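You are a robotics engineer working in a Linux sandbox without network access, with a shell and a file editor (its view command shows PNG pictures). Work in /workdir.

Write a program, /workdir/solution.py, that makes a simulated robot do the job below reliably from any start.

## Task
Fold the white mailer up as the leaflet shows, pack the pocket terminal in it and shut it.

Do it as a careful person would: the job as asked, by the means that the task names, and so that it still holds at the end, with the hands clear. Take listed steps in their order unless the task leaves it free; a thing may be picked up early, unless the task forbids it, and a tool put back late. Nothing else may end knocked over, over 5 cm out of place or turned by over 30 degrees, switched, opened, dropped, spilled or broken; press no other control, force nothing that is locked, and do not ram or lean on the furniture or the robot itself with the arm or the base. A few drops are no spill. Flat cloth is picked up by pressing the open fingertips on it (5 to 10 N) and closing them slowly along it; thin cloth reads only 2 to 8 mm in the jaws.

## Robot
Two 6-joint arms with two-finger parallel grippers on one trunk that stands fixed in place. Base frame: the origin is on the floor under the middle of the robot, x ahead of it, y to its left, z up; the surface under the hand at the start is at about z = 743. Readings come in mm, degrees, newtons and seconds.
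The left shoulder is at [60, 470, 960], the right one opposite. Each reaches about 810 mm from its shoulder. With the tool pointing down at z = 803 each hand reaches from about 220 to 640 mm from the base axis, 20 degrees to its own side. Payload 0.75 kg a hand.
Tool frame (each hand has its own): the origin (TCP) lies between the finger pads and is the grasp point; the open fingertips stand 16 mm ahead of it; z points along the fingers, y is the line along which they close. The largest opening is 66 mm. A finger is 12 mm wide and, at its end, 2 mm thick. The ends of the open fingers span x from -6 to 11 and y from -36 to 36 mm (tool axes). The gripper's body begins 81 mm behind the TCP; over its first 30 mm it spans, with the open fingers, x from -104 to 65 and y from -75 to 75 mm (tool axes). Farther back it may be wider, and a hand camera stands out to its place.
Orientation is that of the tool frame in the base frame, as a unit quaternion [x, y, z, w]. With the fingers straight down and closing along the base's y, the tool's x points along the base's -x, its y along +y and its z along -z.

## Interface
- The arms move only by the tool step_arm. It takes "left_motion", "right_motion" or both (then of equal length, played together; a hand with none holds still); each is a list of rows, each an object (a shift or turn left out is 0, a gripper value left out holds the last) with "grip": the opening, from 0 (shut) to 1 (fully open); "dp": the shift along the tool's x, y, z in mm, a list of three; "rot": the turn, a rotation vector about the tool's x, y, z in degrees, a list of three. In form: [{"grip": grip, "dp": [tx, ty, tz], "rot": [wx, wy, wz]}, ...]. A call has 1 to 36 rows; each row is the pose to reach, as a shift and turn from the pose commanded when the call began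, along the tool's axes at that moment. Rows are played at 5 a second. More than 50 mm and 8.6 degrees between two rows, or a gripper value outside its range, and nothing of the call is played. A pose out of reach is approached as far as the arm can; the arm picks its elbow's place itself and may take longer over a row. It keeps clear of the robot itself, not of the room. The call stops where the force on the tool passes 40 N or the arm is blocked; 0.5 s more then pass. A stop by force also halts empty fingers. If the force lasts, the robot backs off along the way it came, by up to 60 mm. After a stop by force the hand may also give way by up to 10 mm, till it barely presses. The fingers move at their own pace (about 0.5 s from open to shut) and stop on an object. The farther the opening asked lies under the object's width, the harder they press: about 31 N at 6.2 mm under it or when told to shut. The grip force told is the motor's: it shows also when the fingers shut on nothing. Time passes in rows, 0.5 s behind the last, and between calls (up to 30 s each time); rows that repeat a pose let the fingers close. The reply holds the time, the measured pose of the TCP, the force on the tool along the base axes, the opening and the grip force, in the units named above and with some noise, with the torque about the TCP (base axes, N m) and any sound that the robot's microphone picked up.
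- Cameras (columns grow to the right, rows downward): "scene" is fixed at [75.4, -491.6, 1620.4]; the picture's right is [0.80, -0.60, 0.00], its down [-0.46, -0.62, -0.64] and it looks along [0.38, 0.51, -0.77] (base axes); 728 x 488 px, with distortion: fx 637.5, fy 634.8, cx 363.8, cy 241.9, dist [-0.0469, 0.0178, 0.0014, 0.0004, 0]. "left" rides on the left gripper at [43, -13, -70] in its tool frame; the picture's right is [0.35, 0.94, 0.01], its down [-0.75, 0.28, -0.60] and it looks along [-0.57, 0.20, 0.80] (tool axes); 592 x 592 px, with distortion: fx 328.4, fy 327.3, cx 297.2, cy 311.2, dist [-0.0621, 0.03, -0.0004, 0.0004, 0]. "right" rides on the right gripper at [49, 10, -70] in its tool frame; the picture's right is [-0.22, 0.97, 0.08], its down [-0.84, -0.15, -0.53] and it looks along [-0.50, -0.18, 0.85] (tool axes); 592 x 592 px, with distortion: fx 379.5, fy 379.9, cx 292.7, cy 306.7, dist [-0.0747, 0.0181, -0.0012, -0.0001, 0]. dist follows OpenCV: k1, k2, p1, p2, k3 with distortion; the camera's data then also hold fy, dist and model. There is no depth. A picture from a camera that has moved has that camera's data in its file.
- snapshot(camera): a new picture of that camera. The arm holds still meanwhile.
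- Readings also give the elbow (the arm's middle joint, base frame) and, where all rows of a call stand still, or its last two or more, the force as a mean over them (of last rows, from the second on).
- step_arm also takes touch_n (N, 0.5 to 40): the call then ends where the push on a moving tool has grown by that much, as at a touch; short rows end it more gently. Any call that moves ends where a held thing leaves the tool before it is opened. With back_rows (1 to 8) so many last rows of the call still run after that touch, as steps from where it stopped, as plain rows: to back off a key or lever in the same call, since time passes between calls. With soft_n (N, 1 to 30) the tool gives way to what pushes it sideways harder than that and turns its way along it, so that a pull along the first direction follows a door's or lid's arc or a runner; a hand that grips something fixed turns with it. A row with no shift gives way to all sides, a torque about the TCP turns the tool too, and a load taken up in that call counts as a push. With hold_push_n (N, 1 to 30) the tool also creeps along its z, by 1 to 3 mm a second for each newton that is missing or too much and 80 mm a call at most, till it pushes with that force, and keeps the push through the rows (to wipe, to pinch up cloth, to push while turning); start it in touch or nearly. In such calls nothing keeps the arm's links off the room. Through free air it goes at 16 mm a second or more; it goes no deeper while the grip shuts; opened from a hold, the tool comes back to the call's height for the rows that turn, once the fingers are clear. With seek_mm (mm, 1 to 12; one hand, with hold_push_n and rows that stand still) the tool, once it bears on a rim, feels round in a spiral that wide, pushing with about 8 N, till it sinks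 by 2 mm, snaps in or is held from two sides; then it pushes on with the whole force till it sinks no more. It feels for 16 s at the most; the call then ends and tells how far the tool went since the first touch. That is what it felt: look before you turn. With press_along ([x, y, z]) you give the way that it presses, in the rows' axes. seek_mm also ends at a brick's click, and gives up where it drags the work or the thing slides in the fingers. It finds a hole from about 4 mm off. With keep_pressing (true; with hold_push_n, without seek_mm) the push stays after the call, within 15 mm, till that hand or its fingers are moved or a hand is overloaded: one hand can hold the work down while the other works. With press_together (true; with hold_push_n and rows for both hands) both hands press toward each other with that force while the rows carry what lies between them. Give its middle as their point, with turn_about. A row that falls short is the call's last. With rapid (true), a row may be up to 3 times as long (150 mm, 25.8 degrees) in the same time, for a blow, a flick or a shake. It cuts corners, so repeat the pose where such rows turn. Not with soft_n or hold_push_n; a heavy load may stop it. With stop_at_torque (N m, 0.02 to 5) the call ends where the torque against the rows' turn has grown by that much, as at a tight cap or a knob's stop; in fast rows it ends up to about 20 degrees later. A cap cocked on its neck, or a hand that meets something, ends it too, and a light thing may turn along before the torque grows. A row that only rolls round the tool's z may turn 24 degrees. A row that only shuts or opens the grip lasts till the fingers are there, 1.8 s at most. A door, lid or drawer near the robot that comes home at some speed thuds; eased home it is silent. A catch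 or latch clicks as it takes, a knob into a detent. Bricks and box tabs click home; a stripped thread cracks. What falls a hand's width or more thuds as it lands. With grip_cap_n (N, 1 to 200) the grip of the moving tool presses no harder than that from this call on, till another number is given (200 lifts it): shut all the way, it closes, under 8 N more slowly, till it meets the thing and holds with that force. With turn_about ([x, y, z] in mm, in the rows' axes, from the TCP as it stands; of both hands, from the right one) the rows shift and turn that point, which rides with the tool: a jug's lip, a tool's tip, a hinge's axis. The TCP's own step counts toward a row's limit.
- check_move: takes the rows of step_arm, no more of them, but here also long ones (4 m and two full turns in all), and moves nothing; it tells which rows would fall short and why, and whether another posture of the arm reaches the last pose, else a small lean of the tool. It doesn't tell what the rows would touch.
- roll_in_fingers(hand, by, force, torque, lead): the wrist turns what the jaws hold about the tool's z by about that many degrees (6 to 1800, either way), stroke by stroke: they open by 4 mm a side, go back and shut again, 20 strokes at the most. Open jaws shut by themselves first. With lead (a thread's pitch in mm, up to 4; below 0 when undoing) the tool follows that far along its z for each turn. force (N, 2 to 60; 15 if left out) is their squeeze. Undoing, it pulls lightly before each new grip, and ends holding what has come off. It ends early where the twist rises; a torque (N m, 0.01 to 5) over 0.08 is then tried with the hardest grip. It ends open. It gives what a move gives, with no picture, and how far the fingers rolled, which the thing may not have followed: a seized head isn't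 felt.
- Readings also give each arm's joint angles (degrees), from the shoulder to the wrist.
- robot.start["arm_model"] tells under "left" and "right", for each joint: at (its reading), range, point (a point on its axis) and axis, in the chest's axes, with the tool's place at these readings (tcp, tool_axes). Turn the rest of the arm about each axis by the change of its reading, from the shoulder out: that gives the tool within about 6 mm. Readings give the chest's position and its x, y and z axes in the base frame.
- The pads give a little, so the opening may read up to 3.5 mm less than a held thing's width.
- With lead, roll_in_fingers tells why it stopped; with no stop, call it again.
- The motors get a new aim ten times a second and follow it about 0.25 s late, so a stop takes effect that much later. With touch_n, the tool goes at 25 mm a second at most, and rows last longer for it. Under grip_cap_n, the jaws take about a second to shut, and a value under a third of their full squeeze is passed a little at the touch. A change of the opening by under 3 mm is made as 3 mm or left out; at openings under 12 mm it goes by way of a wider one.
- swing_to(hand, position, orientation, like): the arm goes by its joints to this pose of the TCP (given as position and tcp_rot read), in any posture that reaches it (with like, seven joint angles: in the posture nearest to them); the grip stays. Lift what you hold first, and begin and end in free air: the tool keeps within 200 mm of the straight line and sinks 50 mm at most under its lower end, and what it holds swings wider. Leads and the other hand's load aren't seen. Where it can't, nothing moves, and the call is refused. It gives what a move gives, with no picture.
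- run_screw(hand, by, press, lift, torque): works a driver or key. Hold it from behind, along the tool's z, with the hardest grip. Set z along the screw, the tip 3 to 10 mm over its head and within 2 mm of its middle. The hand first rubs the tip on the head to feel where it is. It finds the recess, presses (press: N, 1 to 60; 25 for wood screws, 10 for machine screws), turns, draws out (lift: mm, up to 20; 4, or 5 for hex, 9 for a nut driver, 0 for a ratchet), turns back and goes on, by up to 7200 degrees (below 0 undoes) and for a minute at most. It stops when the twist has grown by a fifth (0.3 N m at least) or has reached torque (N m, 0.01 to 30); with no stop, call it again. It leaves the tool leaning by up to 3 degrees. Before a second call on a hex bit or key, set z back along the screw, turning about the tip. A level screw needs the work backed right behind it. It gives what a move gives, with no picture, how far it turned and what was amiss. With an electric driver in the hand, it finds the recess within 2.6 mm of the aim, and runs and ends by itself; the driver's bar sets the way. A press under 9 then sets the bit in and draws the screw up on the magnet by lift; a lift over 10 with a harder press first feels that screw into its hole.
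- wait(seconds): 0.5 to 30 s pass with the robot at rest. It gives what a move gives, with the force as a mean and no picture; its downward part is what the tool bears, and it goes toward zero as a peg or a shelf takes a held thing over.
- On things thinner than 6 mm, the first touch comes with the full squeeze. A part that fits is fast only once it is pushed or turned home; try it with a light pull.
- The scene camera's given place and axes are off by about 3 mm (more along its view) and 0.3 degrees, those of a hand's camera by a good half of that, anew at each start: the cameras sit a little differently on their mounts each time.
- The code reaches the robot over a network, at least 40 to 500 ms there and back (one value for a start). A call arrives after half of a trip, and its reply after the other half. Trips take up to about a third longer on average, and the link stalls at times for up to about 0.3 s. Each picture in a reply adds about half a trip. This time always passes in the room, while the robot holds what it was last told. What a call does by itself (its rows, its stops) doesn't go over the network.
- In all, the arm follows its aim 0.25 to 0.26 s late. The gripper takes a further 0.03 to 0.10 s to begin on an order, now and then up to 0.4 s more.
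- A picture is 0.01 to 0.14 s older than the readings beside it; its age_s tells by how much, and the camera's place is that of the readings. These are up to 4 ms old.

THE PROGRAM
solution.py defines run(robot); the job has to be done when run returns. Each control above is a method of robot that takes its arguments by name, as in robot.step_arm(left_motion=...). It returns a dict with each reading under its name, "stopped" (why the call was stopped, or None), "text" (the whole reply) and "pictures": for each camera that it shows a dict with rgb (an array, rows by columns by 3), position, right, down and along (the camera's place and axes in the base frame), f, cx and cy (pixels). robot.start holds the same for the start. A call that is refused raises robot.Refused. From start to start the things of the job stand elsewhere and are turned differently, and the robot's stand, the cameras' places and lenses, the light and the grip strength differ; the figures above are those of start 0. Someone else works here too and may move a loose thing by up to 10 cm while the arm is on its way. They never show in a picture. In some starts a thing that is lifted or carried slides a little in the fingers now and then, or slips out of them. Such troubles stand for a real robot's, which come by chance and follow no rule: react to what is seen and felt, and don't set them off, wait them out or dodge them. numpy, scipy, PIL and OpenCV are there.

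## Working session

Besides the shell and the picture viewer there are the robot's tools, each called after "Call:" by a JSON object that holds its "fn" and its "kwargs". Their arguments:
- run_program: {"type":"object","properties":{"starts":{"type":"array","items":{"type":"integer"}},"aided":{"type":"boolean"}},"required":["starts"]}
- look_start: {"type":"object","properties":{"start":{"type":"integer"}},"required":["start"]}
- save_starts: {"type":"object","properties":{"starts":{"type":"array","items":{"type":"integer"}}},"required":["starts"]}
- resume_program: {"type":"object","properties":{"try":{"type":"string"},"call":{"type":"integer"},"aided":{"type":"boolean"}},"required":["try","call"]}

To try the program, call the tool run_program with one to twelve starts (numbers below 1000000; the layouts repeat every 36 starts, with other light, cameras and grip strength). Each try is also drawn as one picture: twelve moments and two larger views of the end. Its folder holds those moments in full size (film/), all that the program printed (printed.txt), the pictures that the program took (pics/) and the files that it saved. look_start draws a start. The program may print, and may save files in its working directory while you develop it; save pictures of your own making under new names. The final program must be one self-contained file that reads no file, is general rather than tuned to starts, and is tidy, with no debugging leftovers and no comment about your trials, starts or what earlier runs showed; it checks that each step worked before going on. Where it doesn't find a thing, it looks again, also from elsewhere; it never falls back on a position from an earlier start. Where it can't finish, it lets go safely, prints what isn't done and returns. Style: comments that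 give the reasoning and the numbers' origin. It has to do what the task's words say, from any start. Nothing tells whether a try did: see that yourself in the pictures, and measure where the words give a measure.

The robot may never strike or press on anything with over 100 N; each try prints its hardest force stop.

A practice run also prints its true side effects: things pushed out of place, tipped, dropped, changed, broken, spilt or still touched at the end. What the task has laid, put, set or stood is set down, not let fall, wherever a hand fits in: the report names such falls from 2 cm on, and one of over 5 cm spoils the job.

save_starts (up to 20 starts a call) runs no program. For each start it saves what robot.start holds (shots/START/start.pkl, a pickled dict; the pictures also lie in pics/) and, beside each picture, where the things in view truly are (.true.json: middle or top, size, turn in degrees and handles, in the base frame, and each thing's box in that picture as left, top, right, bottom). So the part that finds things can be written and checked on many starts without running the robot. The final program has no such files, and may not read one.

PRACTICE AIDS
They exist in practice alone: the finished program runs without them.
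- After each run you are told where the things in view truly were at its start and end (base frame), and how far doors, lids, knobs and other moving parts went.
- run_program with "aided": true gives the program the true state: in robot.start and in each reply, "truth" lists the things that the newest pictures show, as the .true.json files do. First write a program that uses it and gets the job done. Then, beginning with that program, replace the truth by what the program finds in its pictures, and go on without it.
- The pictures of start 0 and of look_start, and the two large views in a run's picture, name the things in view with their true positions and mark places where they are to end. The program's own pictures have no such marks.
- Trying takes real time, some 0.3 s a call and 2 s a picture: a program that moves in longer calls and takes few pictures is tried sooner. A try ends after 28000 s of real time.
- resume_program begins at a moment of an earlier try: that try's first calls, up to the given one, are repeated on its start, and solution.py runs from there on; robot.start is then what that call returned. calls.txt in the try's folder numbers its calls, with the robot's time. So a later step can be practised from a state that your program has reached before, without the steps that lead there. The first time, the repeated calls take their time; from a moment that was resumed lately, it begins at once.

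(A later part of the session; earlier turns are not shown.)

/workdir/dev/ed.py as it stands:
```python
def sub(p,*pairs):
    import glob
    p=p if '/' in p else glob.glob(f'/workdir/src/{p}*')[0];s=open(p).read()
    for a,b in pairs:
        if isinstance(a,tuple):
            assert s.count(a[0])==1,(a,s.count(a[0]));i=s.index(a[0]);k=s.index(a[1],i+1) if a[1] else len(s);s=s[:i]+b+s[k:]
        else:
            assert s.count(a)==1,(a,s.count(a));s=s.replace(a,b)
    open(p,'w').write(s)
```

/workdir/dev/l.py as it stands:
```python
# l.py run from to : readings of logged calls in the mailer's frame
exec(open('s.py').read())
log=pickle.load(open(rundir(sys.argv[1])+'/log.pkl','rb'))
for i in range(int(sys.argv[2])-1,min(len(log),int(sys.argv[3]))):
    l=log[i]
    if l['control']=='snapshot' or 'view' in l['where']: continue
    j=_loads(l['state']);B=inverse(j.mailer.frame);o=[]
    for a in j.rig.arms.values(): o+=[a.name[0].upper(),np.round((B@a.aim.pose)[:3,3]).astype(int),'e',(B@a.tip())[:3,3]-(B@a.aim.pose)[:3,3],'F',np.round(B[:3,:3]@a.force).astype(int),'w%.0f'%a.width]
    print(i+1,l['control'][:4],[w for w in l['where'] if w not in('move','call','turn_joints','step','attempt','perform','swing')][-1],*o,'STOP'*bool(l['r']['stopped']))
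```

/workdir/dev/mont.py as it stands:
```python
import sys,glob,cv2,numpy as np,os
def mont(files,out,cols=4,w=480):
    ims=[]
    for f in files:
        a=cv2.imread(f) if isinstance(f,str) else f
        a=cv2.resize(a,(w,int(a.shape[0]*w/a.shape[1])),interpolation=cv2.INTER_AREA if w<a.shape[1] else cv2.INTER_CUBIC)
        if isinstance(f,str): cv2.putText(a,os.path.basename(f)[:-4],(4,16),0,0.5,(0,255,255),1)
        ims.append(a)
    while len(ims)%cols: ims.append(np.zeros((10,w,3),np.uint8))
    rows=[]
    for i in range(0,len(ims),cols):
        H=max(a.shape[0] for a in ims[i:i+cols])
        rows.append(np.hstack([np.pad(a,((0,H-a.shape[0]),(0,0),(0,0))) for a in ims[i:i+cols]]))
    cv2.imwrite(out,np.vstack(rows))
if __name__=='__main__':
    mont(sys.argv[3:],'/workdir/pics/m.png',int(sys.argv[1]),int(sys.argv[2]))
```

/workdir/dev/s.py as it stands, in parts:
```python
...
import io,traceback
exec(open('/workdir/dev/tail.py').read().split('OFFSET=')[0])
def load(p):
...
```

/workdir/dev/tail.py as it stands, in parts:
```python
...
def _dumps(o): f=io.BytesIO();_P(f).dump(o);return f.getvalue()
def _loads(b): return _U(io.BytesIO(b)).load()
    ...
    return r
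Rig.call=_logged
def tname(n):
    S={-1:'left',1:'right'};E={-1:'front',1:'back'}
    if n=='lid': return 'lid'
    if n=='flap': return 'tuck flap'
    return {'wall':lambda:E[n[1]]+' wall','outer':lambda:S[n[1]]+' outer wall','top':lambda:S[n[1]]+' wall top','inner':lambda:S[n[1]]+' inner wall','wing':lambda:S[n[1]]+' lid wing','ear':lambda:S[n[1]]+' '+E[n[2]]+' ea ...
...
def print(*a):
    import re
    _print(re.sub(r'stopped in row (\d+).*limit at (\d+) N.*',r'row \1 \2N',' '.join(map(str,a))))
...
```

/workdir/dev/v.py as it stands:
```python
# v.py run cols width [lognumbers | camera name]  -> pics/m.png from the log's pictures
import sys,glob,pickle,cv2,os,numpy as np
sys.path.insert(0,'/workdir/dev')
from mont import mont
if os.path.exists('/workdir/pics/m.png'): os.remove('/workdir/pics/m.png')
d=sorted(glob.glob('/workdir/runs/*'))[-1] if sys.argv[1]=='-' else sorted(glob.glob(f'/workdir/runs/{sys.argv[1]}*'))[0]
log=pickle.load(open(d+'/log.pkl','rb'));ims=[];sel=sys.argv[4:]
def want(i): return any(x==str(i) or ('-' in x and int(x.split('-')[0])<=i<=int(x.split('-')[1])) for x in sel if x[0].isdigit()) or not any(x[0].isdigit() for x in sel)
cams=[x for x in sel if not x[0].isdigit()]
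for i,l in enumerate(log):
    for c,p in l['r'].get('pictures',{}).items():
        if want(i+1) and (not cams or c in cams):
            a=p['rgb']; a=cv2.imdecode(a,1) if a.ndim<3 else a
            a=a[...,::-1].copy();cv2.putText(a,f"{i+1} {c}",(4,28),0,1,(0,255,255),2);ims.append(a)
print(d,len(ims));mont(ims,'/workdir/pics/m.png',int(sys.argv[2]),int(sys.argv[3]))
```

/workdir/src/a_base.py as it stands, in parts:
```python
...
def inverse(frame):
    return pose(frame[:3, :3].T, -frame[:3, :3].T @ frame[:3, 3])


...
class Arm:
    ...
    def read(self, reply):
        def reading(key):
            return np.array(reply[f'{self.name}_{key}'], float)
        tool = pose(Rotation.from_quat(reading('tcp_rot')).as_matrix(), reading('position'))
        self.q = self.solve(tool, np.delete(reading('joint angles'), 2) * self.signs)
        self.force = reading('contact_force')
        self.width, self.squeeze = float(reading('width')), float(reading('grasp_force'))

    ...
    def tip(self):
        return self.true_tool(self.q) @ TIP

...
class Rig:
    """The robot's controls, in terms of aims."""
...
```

Call:
{"fn": "run_program", "kwargs": {"starts": [7,12,21,24], "aided": true}}

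```text
start 7: the program ran to its end; ended at 824 s after 385 calls; force stops 0; side effects: none; picture: runs/076_start7/film.png
truly, at the start (base frame, mm): white mailer middle [307.0, 104.0, 738.0], turned -66.0 degrees; pocket terminal middle [545.0, -146.0, 750.0], turned 122.0 degrees; white mailer inside top [311.0, 105.0, 739.0], turned -66.0 degrees; white mailer back wall middle [382.0, 137.0, 738.0], turned to -0.0 degrees (shut 90.0, open 0.0); white mailer right front ear middle [281.0, -37.0, 738.0], turned to -0.0 degrees (shut 90.0, open 0.0); white mailer left outer wall middle [258.0, 215.0, 738.0], turned to 0.0 degrees (shut 90.0, open 0.0); white mailer left back ear middle [333.0, 244.0, 738.0], turned to 0.0 degrees (shut 90.0, open 0.0); white mailer left wall top middle [246.0, 241.0, 738.0], turned to 0.0 degrees (shut 90.0, open 0.0); white mailer front wall middle [232.0, 71.0, 738.0], turned to 0.0 degrees (shut 90.0, open 0.0); white mailer right inner wall middle [379.0, -59.0, 738.0], turned to 0.0 degrees (shut 90.0, open 0.0); white mailer right wall top middle [368.0, -34.0, 738.0], turned to 0.0 degrees (shut 90.0, open 0.0); white mailer left front ear middle [186.0, 179.0, 738.0], turned to -0.0 degrees (shut 90.0, open 0.0); white mailer right outer wall middle [356.0, -8.0, 738.0], turned to 0.0 degrees (shut 90.0, open 0.0); white mailer left inner wall middle [235.0, 267.0, 738.0], turned to 0.0 degrees (shut 90.0, open 0.0); white mailer lid middle [456.0, 169.0, 738.0], turned to -0.0 degrees (shut 90.0, open 0.0); white mailer left lid wing middle [415.0, 268.0, 738.0], turned to 0.0 degrees (shut 90.0, open 0.0)
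truly, at the end (base frame, mm): white mailer right wall top middle [354.0, -39.0, 790.0], turned to 88.2 degrees (shut 90.0, open 0.0); white mailer left wall top middle [341.0, 148.0, 790.0], turned to 88.2 degrees (shut 90.0, open 0.0); white mailer right lid wing middle [352.0, -33.0, 768.0], turned to 87.9 degrees (shut 90.0, open 0.0); white mailer right outer wall middle [354.0, -41.0, 764.0], turned to 89.5 degrees (shut 90.0, open 0.0); white mailer right inner wall middle [354.0, -36.0, 764.0], turned to 92.0 degrees (shut 90.0, open 0.0); white mailer left lid wing middle [340.0, 143.0, 768.0], turned to 88.0 degrees (shut 90.0, open 0.0); white mailer left outer wall middle [341.0, 151.0, 764.0], turned to 89.5 degrees (shut 90.0, open 0.0); white mailer left inner wall middle [341.0, 146.0, 764.0], turned to 91.9 degrees (shut 90.0, open 0.0); white mailer lid middle [348.0, 55.0, 787.0], turned to 90.8 degrees (shut 90.0, open 0.0); white mailer back wall middle [403.0, 59.0, 764.0], turned to 91.4 degrees (shut 90.0, open 0.0); white mailer front wall middle [291.0, 51.0, 763.0], turned to 89.1 degrees (shut 90.0, open 0.0); white mailer tuck flap middle [293.0, 51.0, 762.0], turned to 88.7 degrees (shut 90.0, open 0.0); round speaker middle [382.0, -452.0, 741.0], turned -60.0 degrees; mailer leaflet middle [758.0, 103.0, 869.0], turned -91.0 degrees
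truly, parts that move: white mailer back wall turns from 90 (shut) to 0 (open) degrees: -0 at the start, -0 to 145.1 on the way, 91.4 at the end; white mailer right front ear turns from 90 (shut) to 0 (open) degrees: -0 at the start, -39.2 to 172 on the way, 89.5 at the end; white mailer left outer wall turns from 90 (shut) to 0 (open) degrees: 0 at the start, -0.1 to 90.5 on the way, 89.5 at the end; white mailer left back ear turns from 90 (shut) to 0 (open) degrees: 0 at the start, -11 to 159.6 on the way, 89.5 at the end; white mailer left wall top turns from 90 (shut) to 0 (open) degrees: 0 at the start, -0.4 to 102.2 on the way, 88.2 at the end; white mailer front wall turns from 90 (shut) to 0 (open) degrees: 0 at the start, 0 to 152.7 on the way, 89.1 at the end; white mailer right inner wall turns from 90 (shut) to 0 (open) degrees: 0 at the start, 0 to 105.8 on the way, 92 at the end; white mailer right wall top turns from 90 (shut) to 0 (open) degrees: 0 at the start, -0.6 to 99.3 on the way, 88.2 at the end
27 cal [314.  101.4 -66.1] [ 7.  -2.6] 2.4 7
45 T [313 101 -66] q89   
54 T [312  63 -86] q91   
82 cal [313.2  64.1 -85.4] [ 7.2 -0.9] 0.9 20
100 T [360  53 -88] q81 BW=49 LBE=11  
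117 T [364  52 -88] q82 FW=54 L=-5 RFE=12  
128 T [378  50 -90] q84 RFE=1  
136 T [378  53 -89] q84   
150 T [377  52 -89] q75 FW=108 LFE=-1(-16) RFE=1(-16)  
159 T [365  55 -89] q75   
172 T [364  55 -88] q73 BW=81 LBE=-3  
186 T [365  54 -88] q74 BW=72 L=2 LBE=91  
200 T [364  54 -88] q77 RBE=91  
213 T [366  55 -88] q80 FW=86 LFE=97 RFE=-17  
226 T [369  56 -88] q81 RFE=96  
241 T [369  55 -89] q79 LOW=43  
257 T [363  57 -88] q77 ROW=43  
  !! 268 ['heard: click, click']
277 T [364  56 -88] q79 BW=90 ROW=88 RWT=95 RIW=48(92)  
  !! 284 ['heard: click, click']
292 T [363  54 -88] q78 LOW=88 LWT=68(88) LIW=105(92) LFE=91 RWT=90 RIW=90 RFE=90  
303 T [364  53 -89] q79 L=-26 LWT=90 LIW=90  
321 T [358  53 -89] q79   
333 T [358  53 -89] q80 L=-3 TF=53  
344 T [354  51 -89] q77 LLW=89  
355 T [351  54 -89] q79 L=-9 TF=58 RLW=86  
362 T [350  54 -89] q82 L=43 TF=51  
385 T [354  55 -86] q80 L=93 TF=90  
cpu 61

start 12: the program ran to its end; ended at 869 s after 433 calls; force stops 0; side effects: none; picture: runs/076_start12/film.png
truly, at the start (base frame, mm): white mailer middle [397.0, 233.0, 731.0], turned -96.0 degrees; pocket terminal middle [550.0, -153.0, 744.0], turned -24.0 degrees; white mailer inside top [401.0, 233.0, 732.0], turned -96.0 degrees; white mailer right inner wall middle [378.0, 56.0, 731.0], turned to 0.0 degrees (shut 90.0, open 0.0); white mailer right wall top middle [381.0, 84.0, 731.0], turned to 0.0 degrees (shut 90.0, open 0.0); white mailer right outer wall middle [384.0, 112.0, 731.0], turned to 0.0 degrees (shut 90.0, open 0.0); white mailer right front ear middle [304.0, 124.0, 731.0], turned to -0.0 degrees (shut 90.0, open 0.0); white mailer right back ear middle [464.0, 107.0, 731.0], turned to 0.0 degrees (shut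 90.0, open 0.0); white mailer left wall top middle [413.0, 382.0, 731.0], turned to 0.0 degrees (shut 90.0, open 0.0); white mailer left outer wall middle [410.0, 354.0, 731.0], turned to -0.0 degrees (shut 90.0, open 0.0); white mailer left inner wall middle [416.0, 410.0, 731.0], turned to 0.0 degrees (shut 90.0, open 0.0); white mailer left front ear middle [329.0, 359.0, 731.0], turned to -0.0 degrees (shut 90.0, open 0.0); white mailer left back ear middle [489.0, 342.0, 731.0], turned to 0.0 degrees (shut 90.0, open 0.0); white mailer right lid wing middle [549.0, 109.0, 731.0], turned to 0.0 degrees (shut 90.0, open 0.0); white mailer front wall middle [315.0, 242.0, 731.0], turned to 0.0 degrees (shut 90.0, open 0.0); white mailer back wall middle [478.0, 224.0, 731.0], turned to -0.0 degrees (shut 90.0, open 0.0)
truly, at the end (base frame, mm): white mailer right wall top middle [371.0, -35.0, 784.0], turned to 87.2 degrees (shut 90.0, open 0.0); white mailer left wall top middle [359.0, 152.0, 783.0], turned to 88.4 degrees (shut 90.0, open 0.0); white mailer right lid wing middle [369.0, -30.0, 762.0], turned to 88.0 degrees (shut 90.0, open 0.0); white mailer right outer wall middle [371.0, -38.0, 758.0], turned to 89.5 degrees (shut 90.0, open 0.0); white mailer right inner wall middle [371.0, -33.0, 758.0], turned to 92.7 degrees (shut 90.0, open 0.0); white mailer left lid wing middle [358.0, 146.0, 762.0], turned to 87.8 degrees (shut 90.0, open 0.0); white mailer left outer wall middle [359.0, 154.0, 758.0], turned to 89.5 degrees (shut 90.0, open 0.0); white mailer left inner wall middle [359.0, 149.0, 758.0], turned to 91.7 degrees (shut 90.0, open 0.0); white mailer lid middle [365.0, 58.0, 781.0], turned to 90.8 degrees (shut 90.0, open 0.0); white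 mailer back wall middle [420.0, 62.0, 757.0], turned to 91.4 degrees (shut 90.0, open 0.0); white mailer front wall middle [309.0, 55.0, 757.0], turned to 89.0 degrees (shut 90.0, open 0.0); white mailer tuck flap middle [311.0, 55.0, 756.0], turned to 88.8 degrees (shut 90.0, open 0.0); round speaker middle [500.0, -319.0, 735.0], turned -125.0 degrees; stripe reader middle [436.0, -371.0, 735.0], turned -37.0 degrees; flat battery middle [654.0, -298.0, 735.0], turned -97.0 degrees; aerial frame middle [452.0, -446.0, 736.0], turned -78.0 degrees
truly, parts that move: white mailer right inner wall turns from 90 (shut) to 0 (open) degrees: 0 at the start, 0 to 109.5 on the way, 92.7 at the end; white mailer right wall top turns from 90 (shut) to 0 (open) degrees: 0 at the start, -0.6 to 97.7 on the way, 87.2 at the end; white mailer right outer wall turns from 90 (shut) to 0 (open) degrees: 0 at the start, 0 to 90.5 on the way, 89.5 at the end; white mailer right front ear turns from 90 (shut) to 0 (open) degrees: -0 at the start, -28.4 to 172 on the way, 89.5 at the end; white mailer right back ear turns from 90 (shut) to 0 (open) degrees: 0 at the start, -10.2 to 159.7 on the way, 89.5 at the end; white mailer left wall top turns from 90 (shut) to 0 (open) degrees: 0 at the start, -0.3 to 102.9 on the way, 88.4 at the end; white mailer left outer wall turns from 90 (shut) to 0 (open) degrees: -0 at the start, -0.2 to 90.5 on the way, 89.5 at the end; white mailer left inner wall turns from 90 (shut) to 0 (open) degrees: 0 at the start, 0 to 103.1 on the way, 91.7 at the end
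27 cal [395.1 231.4 -96.5] [-1.9 -1.6] 5.4 7
49 T [395 232 -97] q92   
58 T [417 103 -98] q87   
67 T [423  62 -89] q85 [ 0.4  2.3 -0.4]   
95 cal [423.7  58.4 -88.9] [-0.3 -2.6] 4.9 20
raising the long walls: the left hand has missed the card
118 T [425  58 -89] q90 LBE=5  
136 T [368  52 -88] q81 BW=48  
raising the long walls: the right hand has missed the card
159 T [368  52 -88] q80   
176 T [366  55 -87] q80 FW=55 RFE=13  
187 T [377  51 -89] q81 RFE=-3  
201 T [376  51 -89] q80 FW=83 LFE=-10  
204 T [376  51 -89] q81   
217 T [376  51 -89] q72 BW=83 LBE=-1  
231 T [375  50 -89] q76 BW=69 LBE=91  
245 T [376  51 -89] q78 RBE=91  
258 T [376  51 -89] q78 LFE=92  
271 T [376  53 -89] q79 RFE=95  
286 T [376  52 -89] q78 LOW=42  
301 T [376  52 -89] q77 ROW=42  
  !! 310 ['heard: click, click']
319 T [374  53 -88] q77 BW=90 ROW=89 RWT=63(87) RIW=90  
  !! 325 ['heard: click, click']
333 T [373  55 -88] q80 FW=88 LOW=90 LWT=64(89) LIW=108(92) RWT=90 RFE=90  
344 T [373  55 -88] q79 L=-24 LWT=90 LIW=90  
364 T [373  56 -88] q76   
378 T [372  58 -88] q77 L=-3 TF=52  
389 T [369  55 -87] q79 [ 2.1  2.  -0.6] LLW=90  
400 T [366  57 -88] q80 L=-9 RLW=82  
403 T [366  57 -88] q81 RLW=87  
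410 T [364  57 -88] q78 L=40  
433 T [364  57 -87] q83 L=93 TF=89  
cpu 71

start 21: the program ran to its end; ended at 866 s after 388 calls; force stops 0; side effects: none; picture: runs/076_start21/film.png
truly, at the start (base frame, mm): white mailer middle [329.0, 51.0, 740.0], turned -108.0 degrees; pocket terminal middle [445.0, -104.0, 755.0], turned -81.0 degrees; white mailer inside top [333.0, 50.0, 741.0], turned -108.0 degrees; white mailer right back ear middle [370.0, -86.0, 740.0], turned to -0.0 degrees (shut 90.0, open 0.0); white mailer right wall top middle [284.0, -93.0, 740.0], turned to -0.0 degrees (shut 90.0, open 0.0); white mailer right inner wall middle [275.0, -119.0, 740.0], turned to -0.0 degrees (shut 90.0, open 0.0); white mailer right outer wall middle [292.0, -66.0, 740.0], turned to 0.0 degrees (shut 90.0, open 0.0); white mailer left outer wall middle [366.0, 167.0, 740.0], turned to -0.0 degrees (shut 90.0, open 0.0); white mailer left front ear middle [288.0, 187.0, 740.0], turned to -0.0 degrees (shut 90.0, open 0.0); white mailer left wall top middle [375.0, 194.0, 740.0], turned to -0.0 degrees (shut 90.0, open 0.0); white mailer front wall middle [251.0, 75.0, 740.0], turned to -0.0 degrees (shut 90.0, open 0.0); white mailer right lid wing middle [454.0, -101.0, 740.0], turned to -0.0 degrees (shut 90.0, open 0.0); white mailer left back ear middle [441.0, 139.0, 740.0], turned to 0.0 degrees (shut 90.0, open 0.0); white mailer left inner wall middle [383.0, 221.0, 740.0], turned to -0.0 degrees (shut 90.0, open 0.0); white mailer back wall middle [407.0, 26.0, 740.0], turned to -0.0 degrees (shut 90.0, open 0.0); white mailer lid middle [485.0, 2.0, 740.0], turned to 0.0 degrees (shut 90.0, open 0.0)
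truly, at the end (base frame, mm): white mailer right wall top middle [379.0, -43.0, 792.0], turned to 88.7 degrees (shut 90.0, open 0.0); white mailer left wall top middle [358.0, 144.0, 792.0], turned to 87.7 degrees (shut 90.0, open 0.0); white mailer right lid wing middle [377.0, -37.0, 771.0], turned to 88.2 degrees (shut 90.0, open 0.0); white mailer left lid wing middle [357.0, 138.0, 771.0], turned to 88.1 degrees (shut 90.0, open 0.0); white mailer right outer wall middle [379.0, -45.0, 766.0], turned to 89.5 degrees (shut 90.0, open 0.0); white mailer left outer wall middle [358.0, 146.0, 766.0], turned to 89.5 degrees (shut 90.0, open 0.0); white mailer right inner wall middle [378.0, -40.0, 767.0], turned to 91.0 degrees (shut 90.0, open 0.0); white mailer left inner wall middle [358.0, 141.0, 767.0], turned to 92.4 degrees (shut 90.0, open 0.0); white mailer lid middle [368.0, 50.0, 790.0], turned to 91.0 degrees (shut 90.0, open 0.0); white mailer back wall middle [423.0, 57.0, 766.0], turned to 91.2 degrees (shut 90.0, open 0.0); white mailer front wall middle [312.0, 44.0, 766.0], turned to 89.2 degrees (shut 90.0, open 0.0); white mailer tuck flap middle [314.0, 44.0, 765.0], turned to 88.6 degrees (shut 90.0, open 0.0); round speaker middle [442.0, -466.0, 743.0], turned -64.0 degrees; mailer leaflet middle [765.0, 54.0, 872.0], turned -86.0 degrees; flat battery middle [578.0, -459.0, 744.0], turned -53.0 degrees
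truly, parts that move: white mailer right back ear turns from 90 (shut) to 0 (open) degrees: -0 at the start, -11.1 to 164.3 on the way, 89.5 at the end; white mailer right wall top turns from 90 (shut) to 0 (open) degrees: -0 at the start, -0.7 to 100.7 on the way, 88.7 at the end; white mailer right inner wall turns from 90 (shut) to 0 (open) degrees: -0 at the start, -0 to 103.5 on the way, 91 at the end; white mailer right outer wall turns from 90 (shut) to 0 (open) degrees: 0 at the start, 0 to 90.5 on the way, 89.5 at the end; white mailer left outer wall turns from 90 (shut) to 0 (open) degrees: -0 at the start, -0 to 90.5 on the way, 89.5 at the end; white mailer left front ear turns from 90 (shut) to 0 (open) degrees: -0 at the start, -39.2 to 172 on the way, 89.5 at the end; white mailer left wall top turns from 90 (shut) to 0 (open) degrees: -0 at the start, -0.4 to 100.8 on the way, 87.7 at the end; white mailer front wall turns from 90 (shut) to 0 (open) degrees: -0 at the start, -0 to 152.7 on the way, 89.2 at the end
27 cal [ 333.    50.3 -107.6] [ 4.  -0.7] -0.1 7
49 T [ 333   51 -108] q92   
58 T [299  41 -90] q90   
86 cal [302.5  40.4 -90.2] [7.5 0.4] -0.9 20
104 T [364  53 -88] q83 BW=47 LBE=12  
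121 T [367  53 -88] q80 FW=54 RFE=12  
132 T [381  52 -89] q81 RFE=-1  
140 T [376  55 -87] q80   
154 T [376  54 -87] q80 FW=85 LFE=-17 RFE=-16  
167 T [376  54 -87] q72 BW=84 LBE=-3  
183 T [376  55 -87] q75 BW=76 L=-5 LBE=96  
197 T [376  54 -87] q80 RBE=93  
211 T [365  53 -89] q82 LFE=97  
224 T [369  55 -88] q82 RFE=95  
240 T [364  54 -88] q80 LOW=43  
255 T [367  52 -88] q82 BW=71 ROW=43  
  !! 265 ['heard: click, click']
274 T [366  54 -88] q85 BW=90 L=0 ROW=88 RWT=65(88) RIW=90  
  !! 280 ['heard: click, click']
288 T [369  53 -89] q78 LOW=90 LWT=98(88) LIW=45(92) LFE=97(90) RWT=90 RFE=90  
299 T [370  53 -89] q79 L=-26 LWT=90 LIW=90 LFE=90 LBE=90  
319 T [370  53 -89] q83   
333 T [370  52 -89] q81 L=-3 TF=53  
344 T [371  50 -89] q65 [ 4.3 -1.2 -0. ] LLW=86  
357 T [370  51 -89] q78 RLW=90  
364 T [368  51 -89] q85 L=43  
387 T [375  49 -84] q81 L=92 TF=88  
cpu 66

start 24: the program ran to its end; ended at 799 s after 379 calls; force stops 0; side effects: none; picture: runs/076_start24/film.png
truly, at the start (base frame, mm): white mailer middle [320.0, 55.0, 746.0], turned -129.0 degrees; pocket terminal middle [376.0, -177.0, 760.0], turned -89.0 degrees; white mailer inside top [323.0, 53.0, 747.0], turned -129.0 degrees; white mailer left outer wall middle [397.0, 150.0, 746.0], turned to -0.0 degrees (shut 90.0, open 0.0); white mailer front wall middle [256.0, 107.0, 746.0], turned to 0.0 degrees (shut 90.0, open 0.0); white mailer left front ear middle [331.0, 197.0, 746.0], turned to -0.0 degrees (shut 90.0, open 0.0); white mailer left wall top middle [414.0, 172.0, 746.0], turned to -0.0 degrees (shut 90.0, open 0.0); white mailer back wall middle [383.0, 3.0, 746.0], turned to -0.0 degrees (shut 90.0, open 0.0); white mailer left back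 ear middle [456.0, 96.0, 746.0], turned to -0.0 degrees (shut 90.0, open 0.0); white mailer left inner wall middle [432.0, 193.0, 746.0], turned to -0.0 degrees (shut 90.0, open 0.0); white mailer right lid wing middle [381.0, -132.0, 746.0], turned to -0.1 degrees (shut 90.0, open 0.0); white mailer right outer wall middle [243.0, -40.0, 746.0], turned to -0.0 degrees (shut 90.0, open 0.0); white mailer right back ear middle [308.0, -87.0, 746.0], turned to -0.0 degrees (shut 90.0, open 0.0); white mailer lid middle [446.0, -48.0, 746.0], turned to -0.0 degrees (shut 90.0, open 0.0); white mailer left lid wing middle [515.0, 34.0, 746.0], turned to -0.0 degrees (shut 90.0, open 0.0); white mailer tuck flap middle [507.0, -97.0, 746.0], turned to 0.0 degrees (shut 90.0, open 0.0)
truly, at the end (base frame, mm): white mailer right wall top middle [361.0, -36.0, 798.0], turned to 88.7 degrees (shut 90.0, open 0.0); white mailer left wall top middle [356.0, 152.0, 798.0], turned to 87.8 degrees (shut 90.0, open 0.0); white mailer right lid wing middle [360.0, -30.0, 777.0], turned to 88.5 degrees (shut 90.0, open 0.0); white mailer left lid wing middle [355.0, 146.0, 777.0], turned to 87.8 degrees (shut 90.0, open 0.0); white mailer right outer wall middle [361.0, -38.0, 772.0], turned to 89.5 degrees (shut 90.0, open 0.0); white mailer left outer wall middle [356.0, 154.0, 772.0], turned to 89.5 degrees (shut 90.0, open 0.0); white mailer right inner wall middle [361.0, -33.0, 773.0], turned to 90.8 degrees (shut 90.0, open 0.0); white mailer left inner wall middle [356.0, 149.0, 773.0], turned to 92.3 degrees (shut 90.0, open 0.0); white mailer lid middle [359.0, 58.0, 796.0], turned to 91.5 degrees (shut 90.0, open 0.0); white mailer back wall middle [414.0, 60.0, 772.0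], turned to 90.7 degrees (shut 90.0, open 0.0); white mailer front wall middle [302.0, 57.0, 772.0], turned to 89.3 degrees (shut 90.0, open 0.0); white mailer tuck flap middle [305.0, 57.0, 771.0], turned to 88.0 degrees (shut 90.0, open 0.0); mailer leaflet middle [675.0, 52.0, 878.0], turned -90.0 degrees; flat battery middle [405.0, -427.0, 750.0], turned -127.0 degrees; stripe reader middle [246.0, -449.0, 750.0], turned -112.0 degrees; round speaker middle [376.0, -480.0, 749.0], turned -58.0 degrees
truly, parts that move: white mailer left outer wall turns from 90 (shut) to 0 (open) degrees: -0 at the start, -0 to 90.5 on the way, 89.5 at the end; white mailer front wall turns from 90 (shut) to 0 (open) degrees: 0 at the start, 0 to 151.2 on the way, 89.3 at the end; white mailer left front ear turns from 90 (shut) to 0 (open) degrees: -0 at the start, -32.2 to 169.4 on the way, 89.5 at the end; white mailer left wall top turns from 90 (shut) to 0 (open) degrees: -0 at the start, -0.4 to 101.3 on the way, 87.8 at the end; white mailer back wall turns from 90 (shut) to 0 (open) degrees: -0 at the start, -0 to 144.9 on the way, 90.7 at the end; white mailer left back ear turns from 90 (shut) to 0 (open) degrees: -0 at the start, -10.7 to 161.8 on the way, 89.5 at the end; white mailer left inner wall turns from 90 (shut) to 0 (open) degrees: -0 at the start, -0 to 103.2 on the way, 92.3 at the end; white mailer right lid wing turns from 90 (shut) to 0 (open) degrees: -0.1 at the start, -0.9 to 88.5 on the way, 88.5 at the end
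27 cal [ 324.6   50.2 -129.4] [ 4.6 -4.8] 0.7 7
45 T [ 325   50 -129] q87   
54 T [ 264   51 -101] q90   
63 T [267  66 -92] q89   
91 cal [264.7  69.6 -91.7] [ 3.7 -1.4] 0.8 20
109 T [360  55 -88] q80 BW=47 LBE=12  
126 T [360  57 -87] q83 FW=54 RFE=13  
137 T [372  55 -89] q82 RFE=-1  
151 T [372  55 -89] q78 FW=84 LFE=-12 RFE=-9  
164 T [368  55 -88] q71 BW=80 LLW=0(-26) LBE=-2  
180 T [368  55 -88] q72 BW=72 LBE=94  
194 T [367  55 -88] q74 RBE=95  
207 T [370  54 -88] q74 LFE=95  
221 T [362  57 -88] q74 RFE=92  
236 T [362  56 -88] q74 LOW=43  
251 T [364  57 -88] q76 ROW=42  
  !! 261 ['heard: click, click']
270 T [362  58 -88] q66 [ 2.7 -0.4  0.5] BW=89 LLW=0(-18) ROW=88 RWT=60(88) RIW=90  
  !! 276 ['heard: click, click']
284 T [364  56 -88] q68 LOW=88 LWT=72(88) LIW=72(92) RWT=90 RBE=90  
295 T [362  55 -88] q71 L=-27 LWT=90 LIW=90 LFE=90  
313 T [361  55 -89] q76   
327 T [363  55 -89] q74 L=-3 TF=55  
338 T [364  54 -89] q79 LLW=84  
349 T [364  57 -88] q75 [ 2.3 -0.   0.4] TF=50 RLW=90  
356 T [362  55 -89] q82 L=43  
379 T [362  55 -88] q82 L=92 TF=90  
cpu 60
```

```bash
cd /workdir/dev; python l.py 076_start12 96 106 | cut -c1-140; python l.py 076_start12 119 128 | cut -c1-140; python l.py 071_start8 296 304 | cut -c1-140; grep -l "left the tool" ../runs/*/printed.txt; grep -h "left the tool" ../runs/*/printed.txt | cut -c1-70; python v.py 076_start12 3 420 116-118 157-159
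```

```text
96 swin hold_down L [-347   18  314] e [-0.3  1.2 -0.4] F [0 2 0] w66 R [474 -25 306] e [-305.8   23.2 -191.9] F [ 3 -3  0] w64 
97 step play L [-347   18  314] e [-0.2  1.2 -0.4] F [0 2 0] w66 R [170   0 114] e [-140.4   -3.6 -112.5] F [ 3 -2 10] w30 
98 step play L [-347   18  314] e [-0.2  1.2 -0.4] F [1 1 0] w66 R [30  0  4] e [-0.5 -3.3 -2.8] F [-1  0 19] w30 
99 swin lift_ear L [-347   18  314] e [ 190.1   56.1 -190.8] F [-2 -2 -1] w66 R [30  0  4] e [-0.4 -3.4 -2.7] F [ 0  0 20] w30 
100 step play L [-157   76  123] e [ -0.9  -0.6 -12.5] F [ 1  3 -1] w66 R [30  0  4] e [ 0.3 -3.3 -2.8] F [ 3 -1 22] w30 
101 swin raise_wall L [-157   76  113] e [-12.3   0.5 -16.5] F [ 1  3 -1] w66 R [30  0  4] e [ 0.3 -3.3 -2.8] F [ 3 -2 22] w30 
102 step play L [-169   80  106] e [ 92.5 -13.1 -72.2] F [ 1 -3  1] w0 R [30  0  4] e [ 0.3 -3.2 -2.8] F [ 3 -1 22] w30 
103 step play L [-80  72  36] e [-1.4 -0.6 -8.5] F [-1 -3  2] w0 R [30  0  4] e [ 0.3 -3.2 -2.8] F [ 2 -1 22] w30 
104 step play L [-80  75  34] e [-1.2 -1.5 -4.3] F [-1 -3  1] w24 R [30  0  4] e [ 0.3 -3.2 -2.8] F [ 1  0 22] w30 
105 step play L [-80  75  34] e [-54.6  14.   36.7] F [ 1  4 -2] w45 R [30  0  4] e [ 0.3 -3.2 -2.8] F [ 3 -1 21] w30 
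106 step play L [-132   90   74] e [-51.2   0.7  48. ] F [ 0  3 -1] w45 R [30  0  4] e [ 0.3 -3.2 -2.8] F [ 3 -1 21] w30 
119 swin hold_down L [-154   11  167] e [ 0.2 -1.6 -1.2] F [ 1  2 -1] w66 R [153  17 167] e [ 16.7 -18.6 -55.4] F [-2  2 -1] w66 
120 step play L [-154   11  167] e [ 0.2 -1.7 -1.2] F [ 2  3 -1] w66 R [170   0 114] e [-140.2   -3.7 -112.4] F [ 7 -4 13] w30 
121 step play L [-154   11  167] e [ 0.2 -1.7 -1.2] F [0 3 1] w66 R [30  0  4] e [-0.3 -3.5 -2.5] F [ 2 -2 19] w30 
122 swin lift_ear L [-154   11  167] e [ -4.1  63.9 -44.2] F [-2 -2  0] w66 R [30  0  4] e [-0.3 -3.5 -2.5] F [ 2 -2 18] w30 
123 step play L [-157   76  123] e [ -0.9  -0.  -10.5] F [ 1  4 -1] w66 R [30  0  4] e [ 1.  -3.4 -2.9] F [ 5 -3 19] w30 
124 swin raise_wall L [-157   76  113] e [-12.1   2.5  -6.4] F [-1 -1  0] w66 R [30  0  4] e [ 1.  -3.4 -2.9] F [ 4 -2 21] w30 
125 step play L [-169   80  106] e [ 82.9  -6.2 -70.5] F [-5 -3  4] w1 R [30  0  4] e [-0.3 -5.4 -2.5] F [ 3 -2 19] w30 
126 step play L [-80  72  36] e [-5.9  4.2 -1.5] F [-6 -7  8] w2 R [30  0  4] e [-0.3 -5.3 -2.6] F [ 3 -2 19] w30 
127 step play L [-80  75  34] e [-5.4  0.9  0.7] F [-3 -4  8] w2 R [30  0  4] e [161.    1.2 107.1] F [-3  3 -1] w30 
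128 step play L [-80  75  34] e [-0.9 -0.9  3.9] F [ 0 -1  6] w1 R [190   0 114] e [ 0.9  0.5 -3. ] F [-2  2 -1] w30 
297 step carry_terminal L [-343  125  332] e [-1.  -1.3  0.3] F [ 0  0 -1] w66 R [281 210 107] e [-0.4 -0.3 -1.8] F [-1  6 -1] w66 
299 step carry_terminal L [-343  125  332] e [-1.  -1.3  0.3] F [ 1  0 -1] w66 R [262 211  14] e [0.4 1.4 0.9] F [ 4 -4  3] w60 
300 step carry_terminal L [-343  125  332] e [-1.  -1.3  0.4] F [-1  0 -1] w66 R [ 0  0 85] e [246.   86.4 -41.6] F [0 0 1] w0 STOP
301 step withdraw L [-344  124  332] e [0. 0. 0.] F [ 0 -1  1] w66 R [246  86  43] e [ 0.4 -0.3  0.9] F [ 0  0 -2] w24 
302 step withdraw L [-344  124  332] e [0. 0. 0.] F [0 0 0] w66 R [255  78 117] e [-3.2  4.2  8.1] F [ 1  0 -2] w24 
303 step withdraw L [-344  124  332] e [0. 0. 0.] F [0 0 0] w66 R [305  78 167] e [-1.5  4.4  8.2] F [-1  2  0] w24 
304 step withdraw L [-344  124  332] e [0. 0. 0.] F [ 1 -1  0] w66 R [375  78 207] e [0.8 1.9 8. ] F [-1  2  0] w24 
../runs/066_start2/printed.txt
../runs/071_start7/printed.txt
../runs/071_start8/printed.txt
putting the terminal aside: stopped in row 8 (right hand): the held th
locking the side walls: stopped in row 27 (right hand): the held thing
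packing the terminal: stopped in row 9 (right hand): the held thing le
/workdir/runs/076_start12 4
```

View /workdir/pics/m.png

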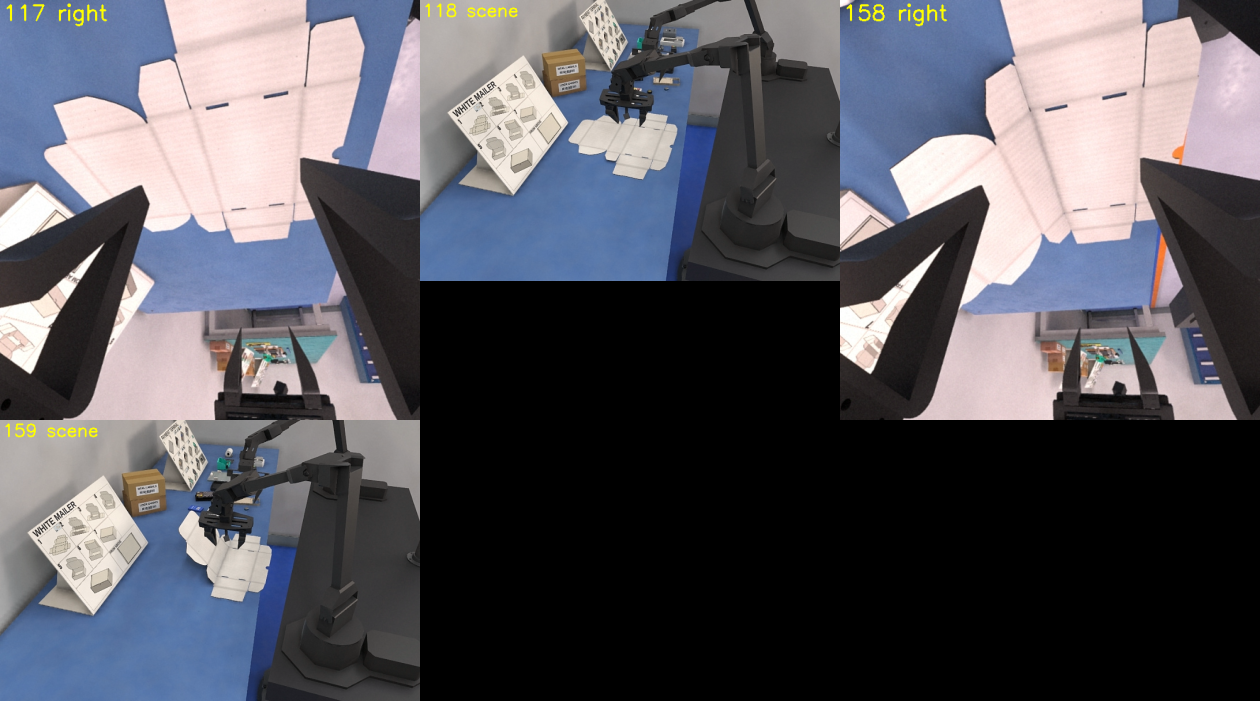

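```bash
cd /workdir/dev && python - <<'E'
from ed import sub
sub('/workdir/dev/tail.py',("Rig.call=_logged\n","""Rig.call=_logged
_heed=Rig.heed_stop
def _heed2(self,arm,reply): LOG[-1]['state']=_dumps(J[0]);return _heed(self,arm,reply)
Rig.heed_stop=_heed2
"""))
sub('/workdir/dev/l.py',("'perform','swing')","'perform','swing','play')"))
E
cat > hz.py <<'E'
exec(open('s.py').read())
for d in sorted(glob.glob('/workdir/runs/06[2368]*')+glob.glob('/workdir/runs/07[16]*')):
    try: log=pickle.load(open(d+'/log.pkl','rb'))
    except Exception: continue
    cal=[l for l in open(d+'/printed.txt') if ' cal ' in l]
    o=[]
    for i,l in enumerate(log[:-1]):
        if 'hold_down' in l['where'] and 'hold_down' not in log[i+1]['where']:
            j=_loads(l['state']);B=inverse(j.mailer.frame)
            a=min(j.rig.arms.values(),key=lambda a:a.tip()[2,3]);p=(B@a.tip())[:3,3]
            o.append('%s%d:%.1f'%(a.name[0],abs(p[0]),p[2]))
    print(d[-11:],cal[-1].split()[-2] if cal else '',*o[:8])
E
python hz.py
```

```text
/062_start0 0.5 r32:3.0 l31:4.2 r15:4.0 r162:3.2 r162:3.1 l163:4.4
/062_start2 -1.5 r29:3.3 l32:5.2 r15:4.2 r163:3.4 r163:3.4 l161:4.9
/062_start3 -0.8 r31:5.4 l32:5.0 l29:4.9 r13:6.3 r15:6.3 r160:5.8 r160:5.6 l162:4.5
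/062_start4 -2.3
/063_start0 0.4 r31:3.2 l30:3.8 r14:4.2 r162:3.3 r162:3.5 l162:4.1
/063_start2 -1.4 r30:3.3 l30:5.4 r15:4.0 r163:3.2 r163:3.2 l162:5.0
/063_start4 -4.4 r29:5.4 r29:5.3 r30:5.1 r28:5.3
/063_start5 -1.1 r31:4.7 l30:4.6 l29:4.8 r14:5.7 r14:5.8 r162:4.7 r162:5.1 l161:5.0
/066_start2 -1.1 r29:3.0 r31:3.2 r32:3.0 r33:3.0
/066_start4 -4.2 r28:5.6 l29:6.6 l13:7.4 l12:7.5 l13:7.4 r160:3.8 r161:3.7 l162:5.8
/068_start2 -1.5 r29:3.3 l32:5.7 r14:4.1 r161:3.4 r164:3.2 l162:5.4
/068_start6 -1.6 r31:4.1 l31:5.5 r12:4.7 r163:3.3 r162:3.4 l162:4.7
071_start10 0.9 r31:3.6 l32:3.6 r13:4.5 r161:3.5 r162:3.7 l161:3.5
/071_start7 0.7 r31:4.8 l32:3.8 r14:5.0 r162:4.6 r163:4.4 l162:4.4
/071_start8 0.6 r31:3.4 l32:4.8 r16:4.4 r162:3.8 r162:4.0 l163:4.4
/071_start9 1.5 r32:3.4 l32:2.2 r14:4.6 r161:3.9 r162:3.9 l162:2.8
076_start12 4.9 r29:1.7 r29:2.0 l32:1.2 l32:1.2 r15:2.4 r163:2.5 r162:2.6 l164:2.0
076_start21 -0.9 r31:3.8 l30:5.2 r14:4.9 r162:3.9 r164:3.9 l162:4.5
076_start24 0.8 r32:4.7 l30:4.1 r16:5.4 r163:5.1 r162:5.1 l163:4.1
/076_start7 0.9 r31:5.0 l32:3.5 r13:5.6 r163:4.7 r162:4.9 l162:3.8
```

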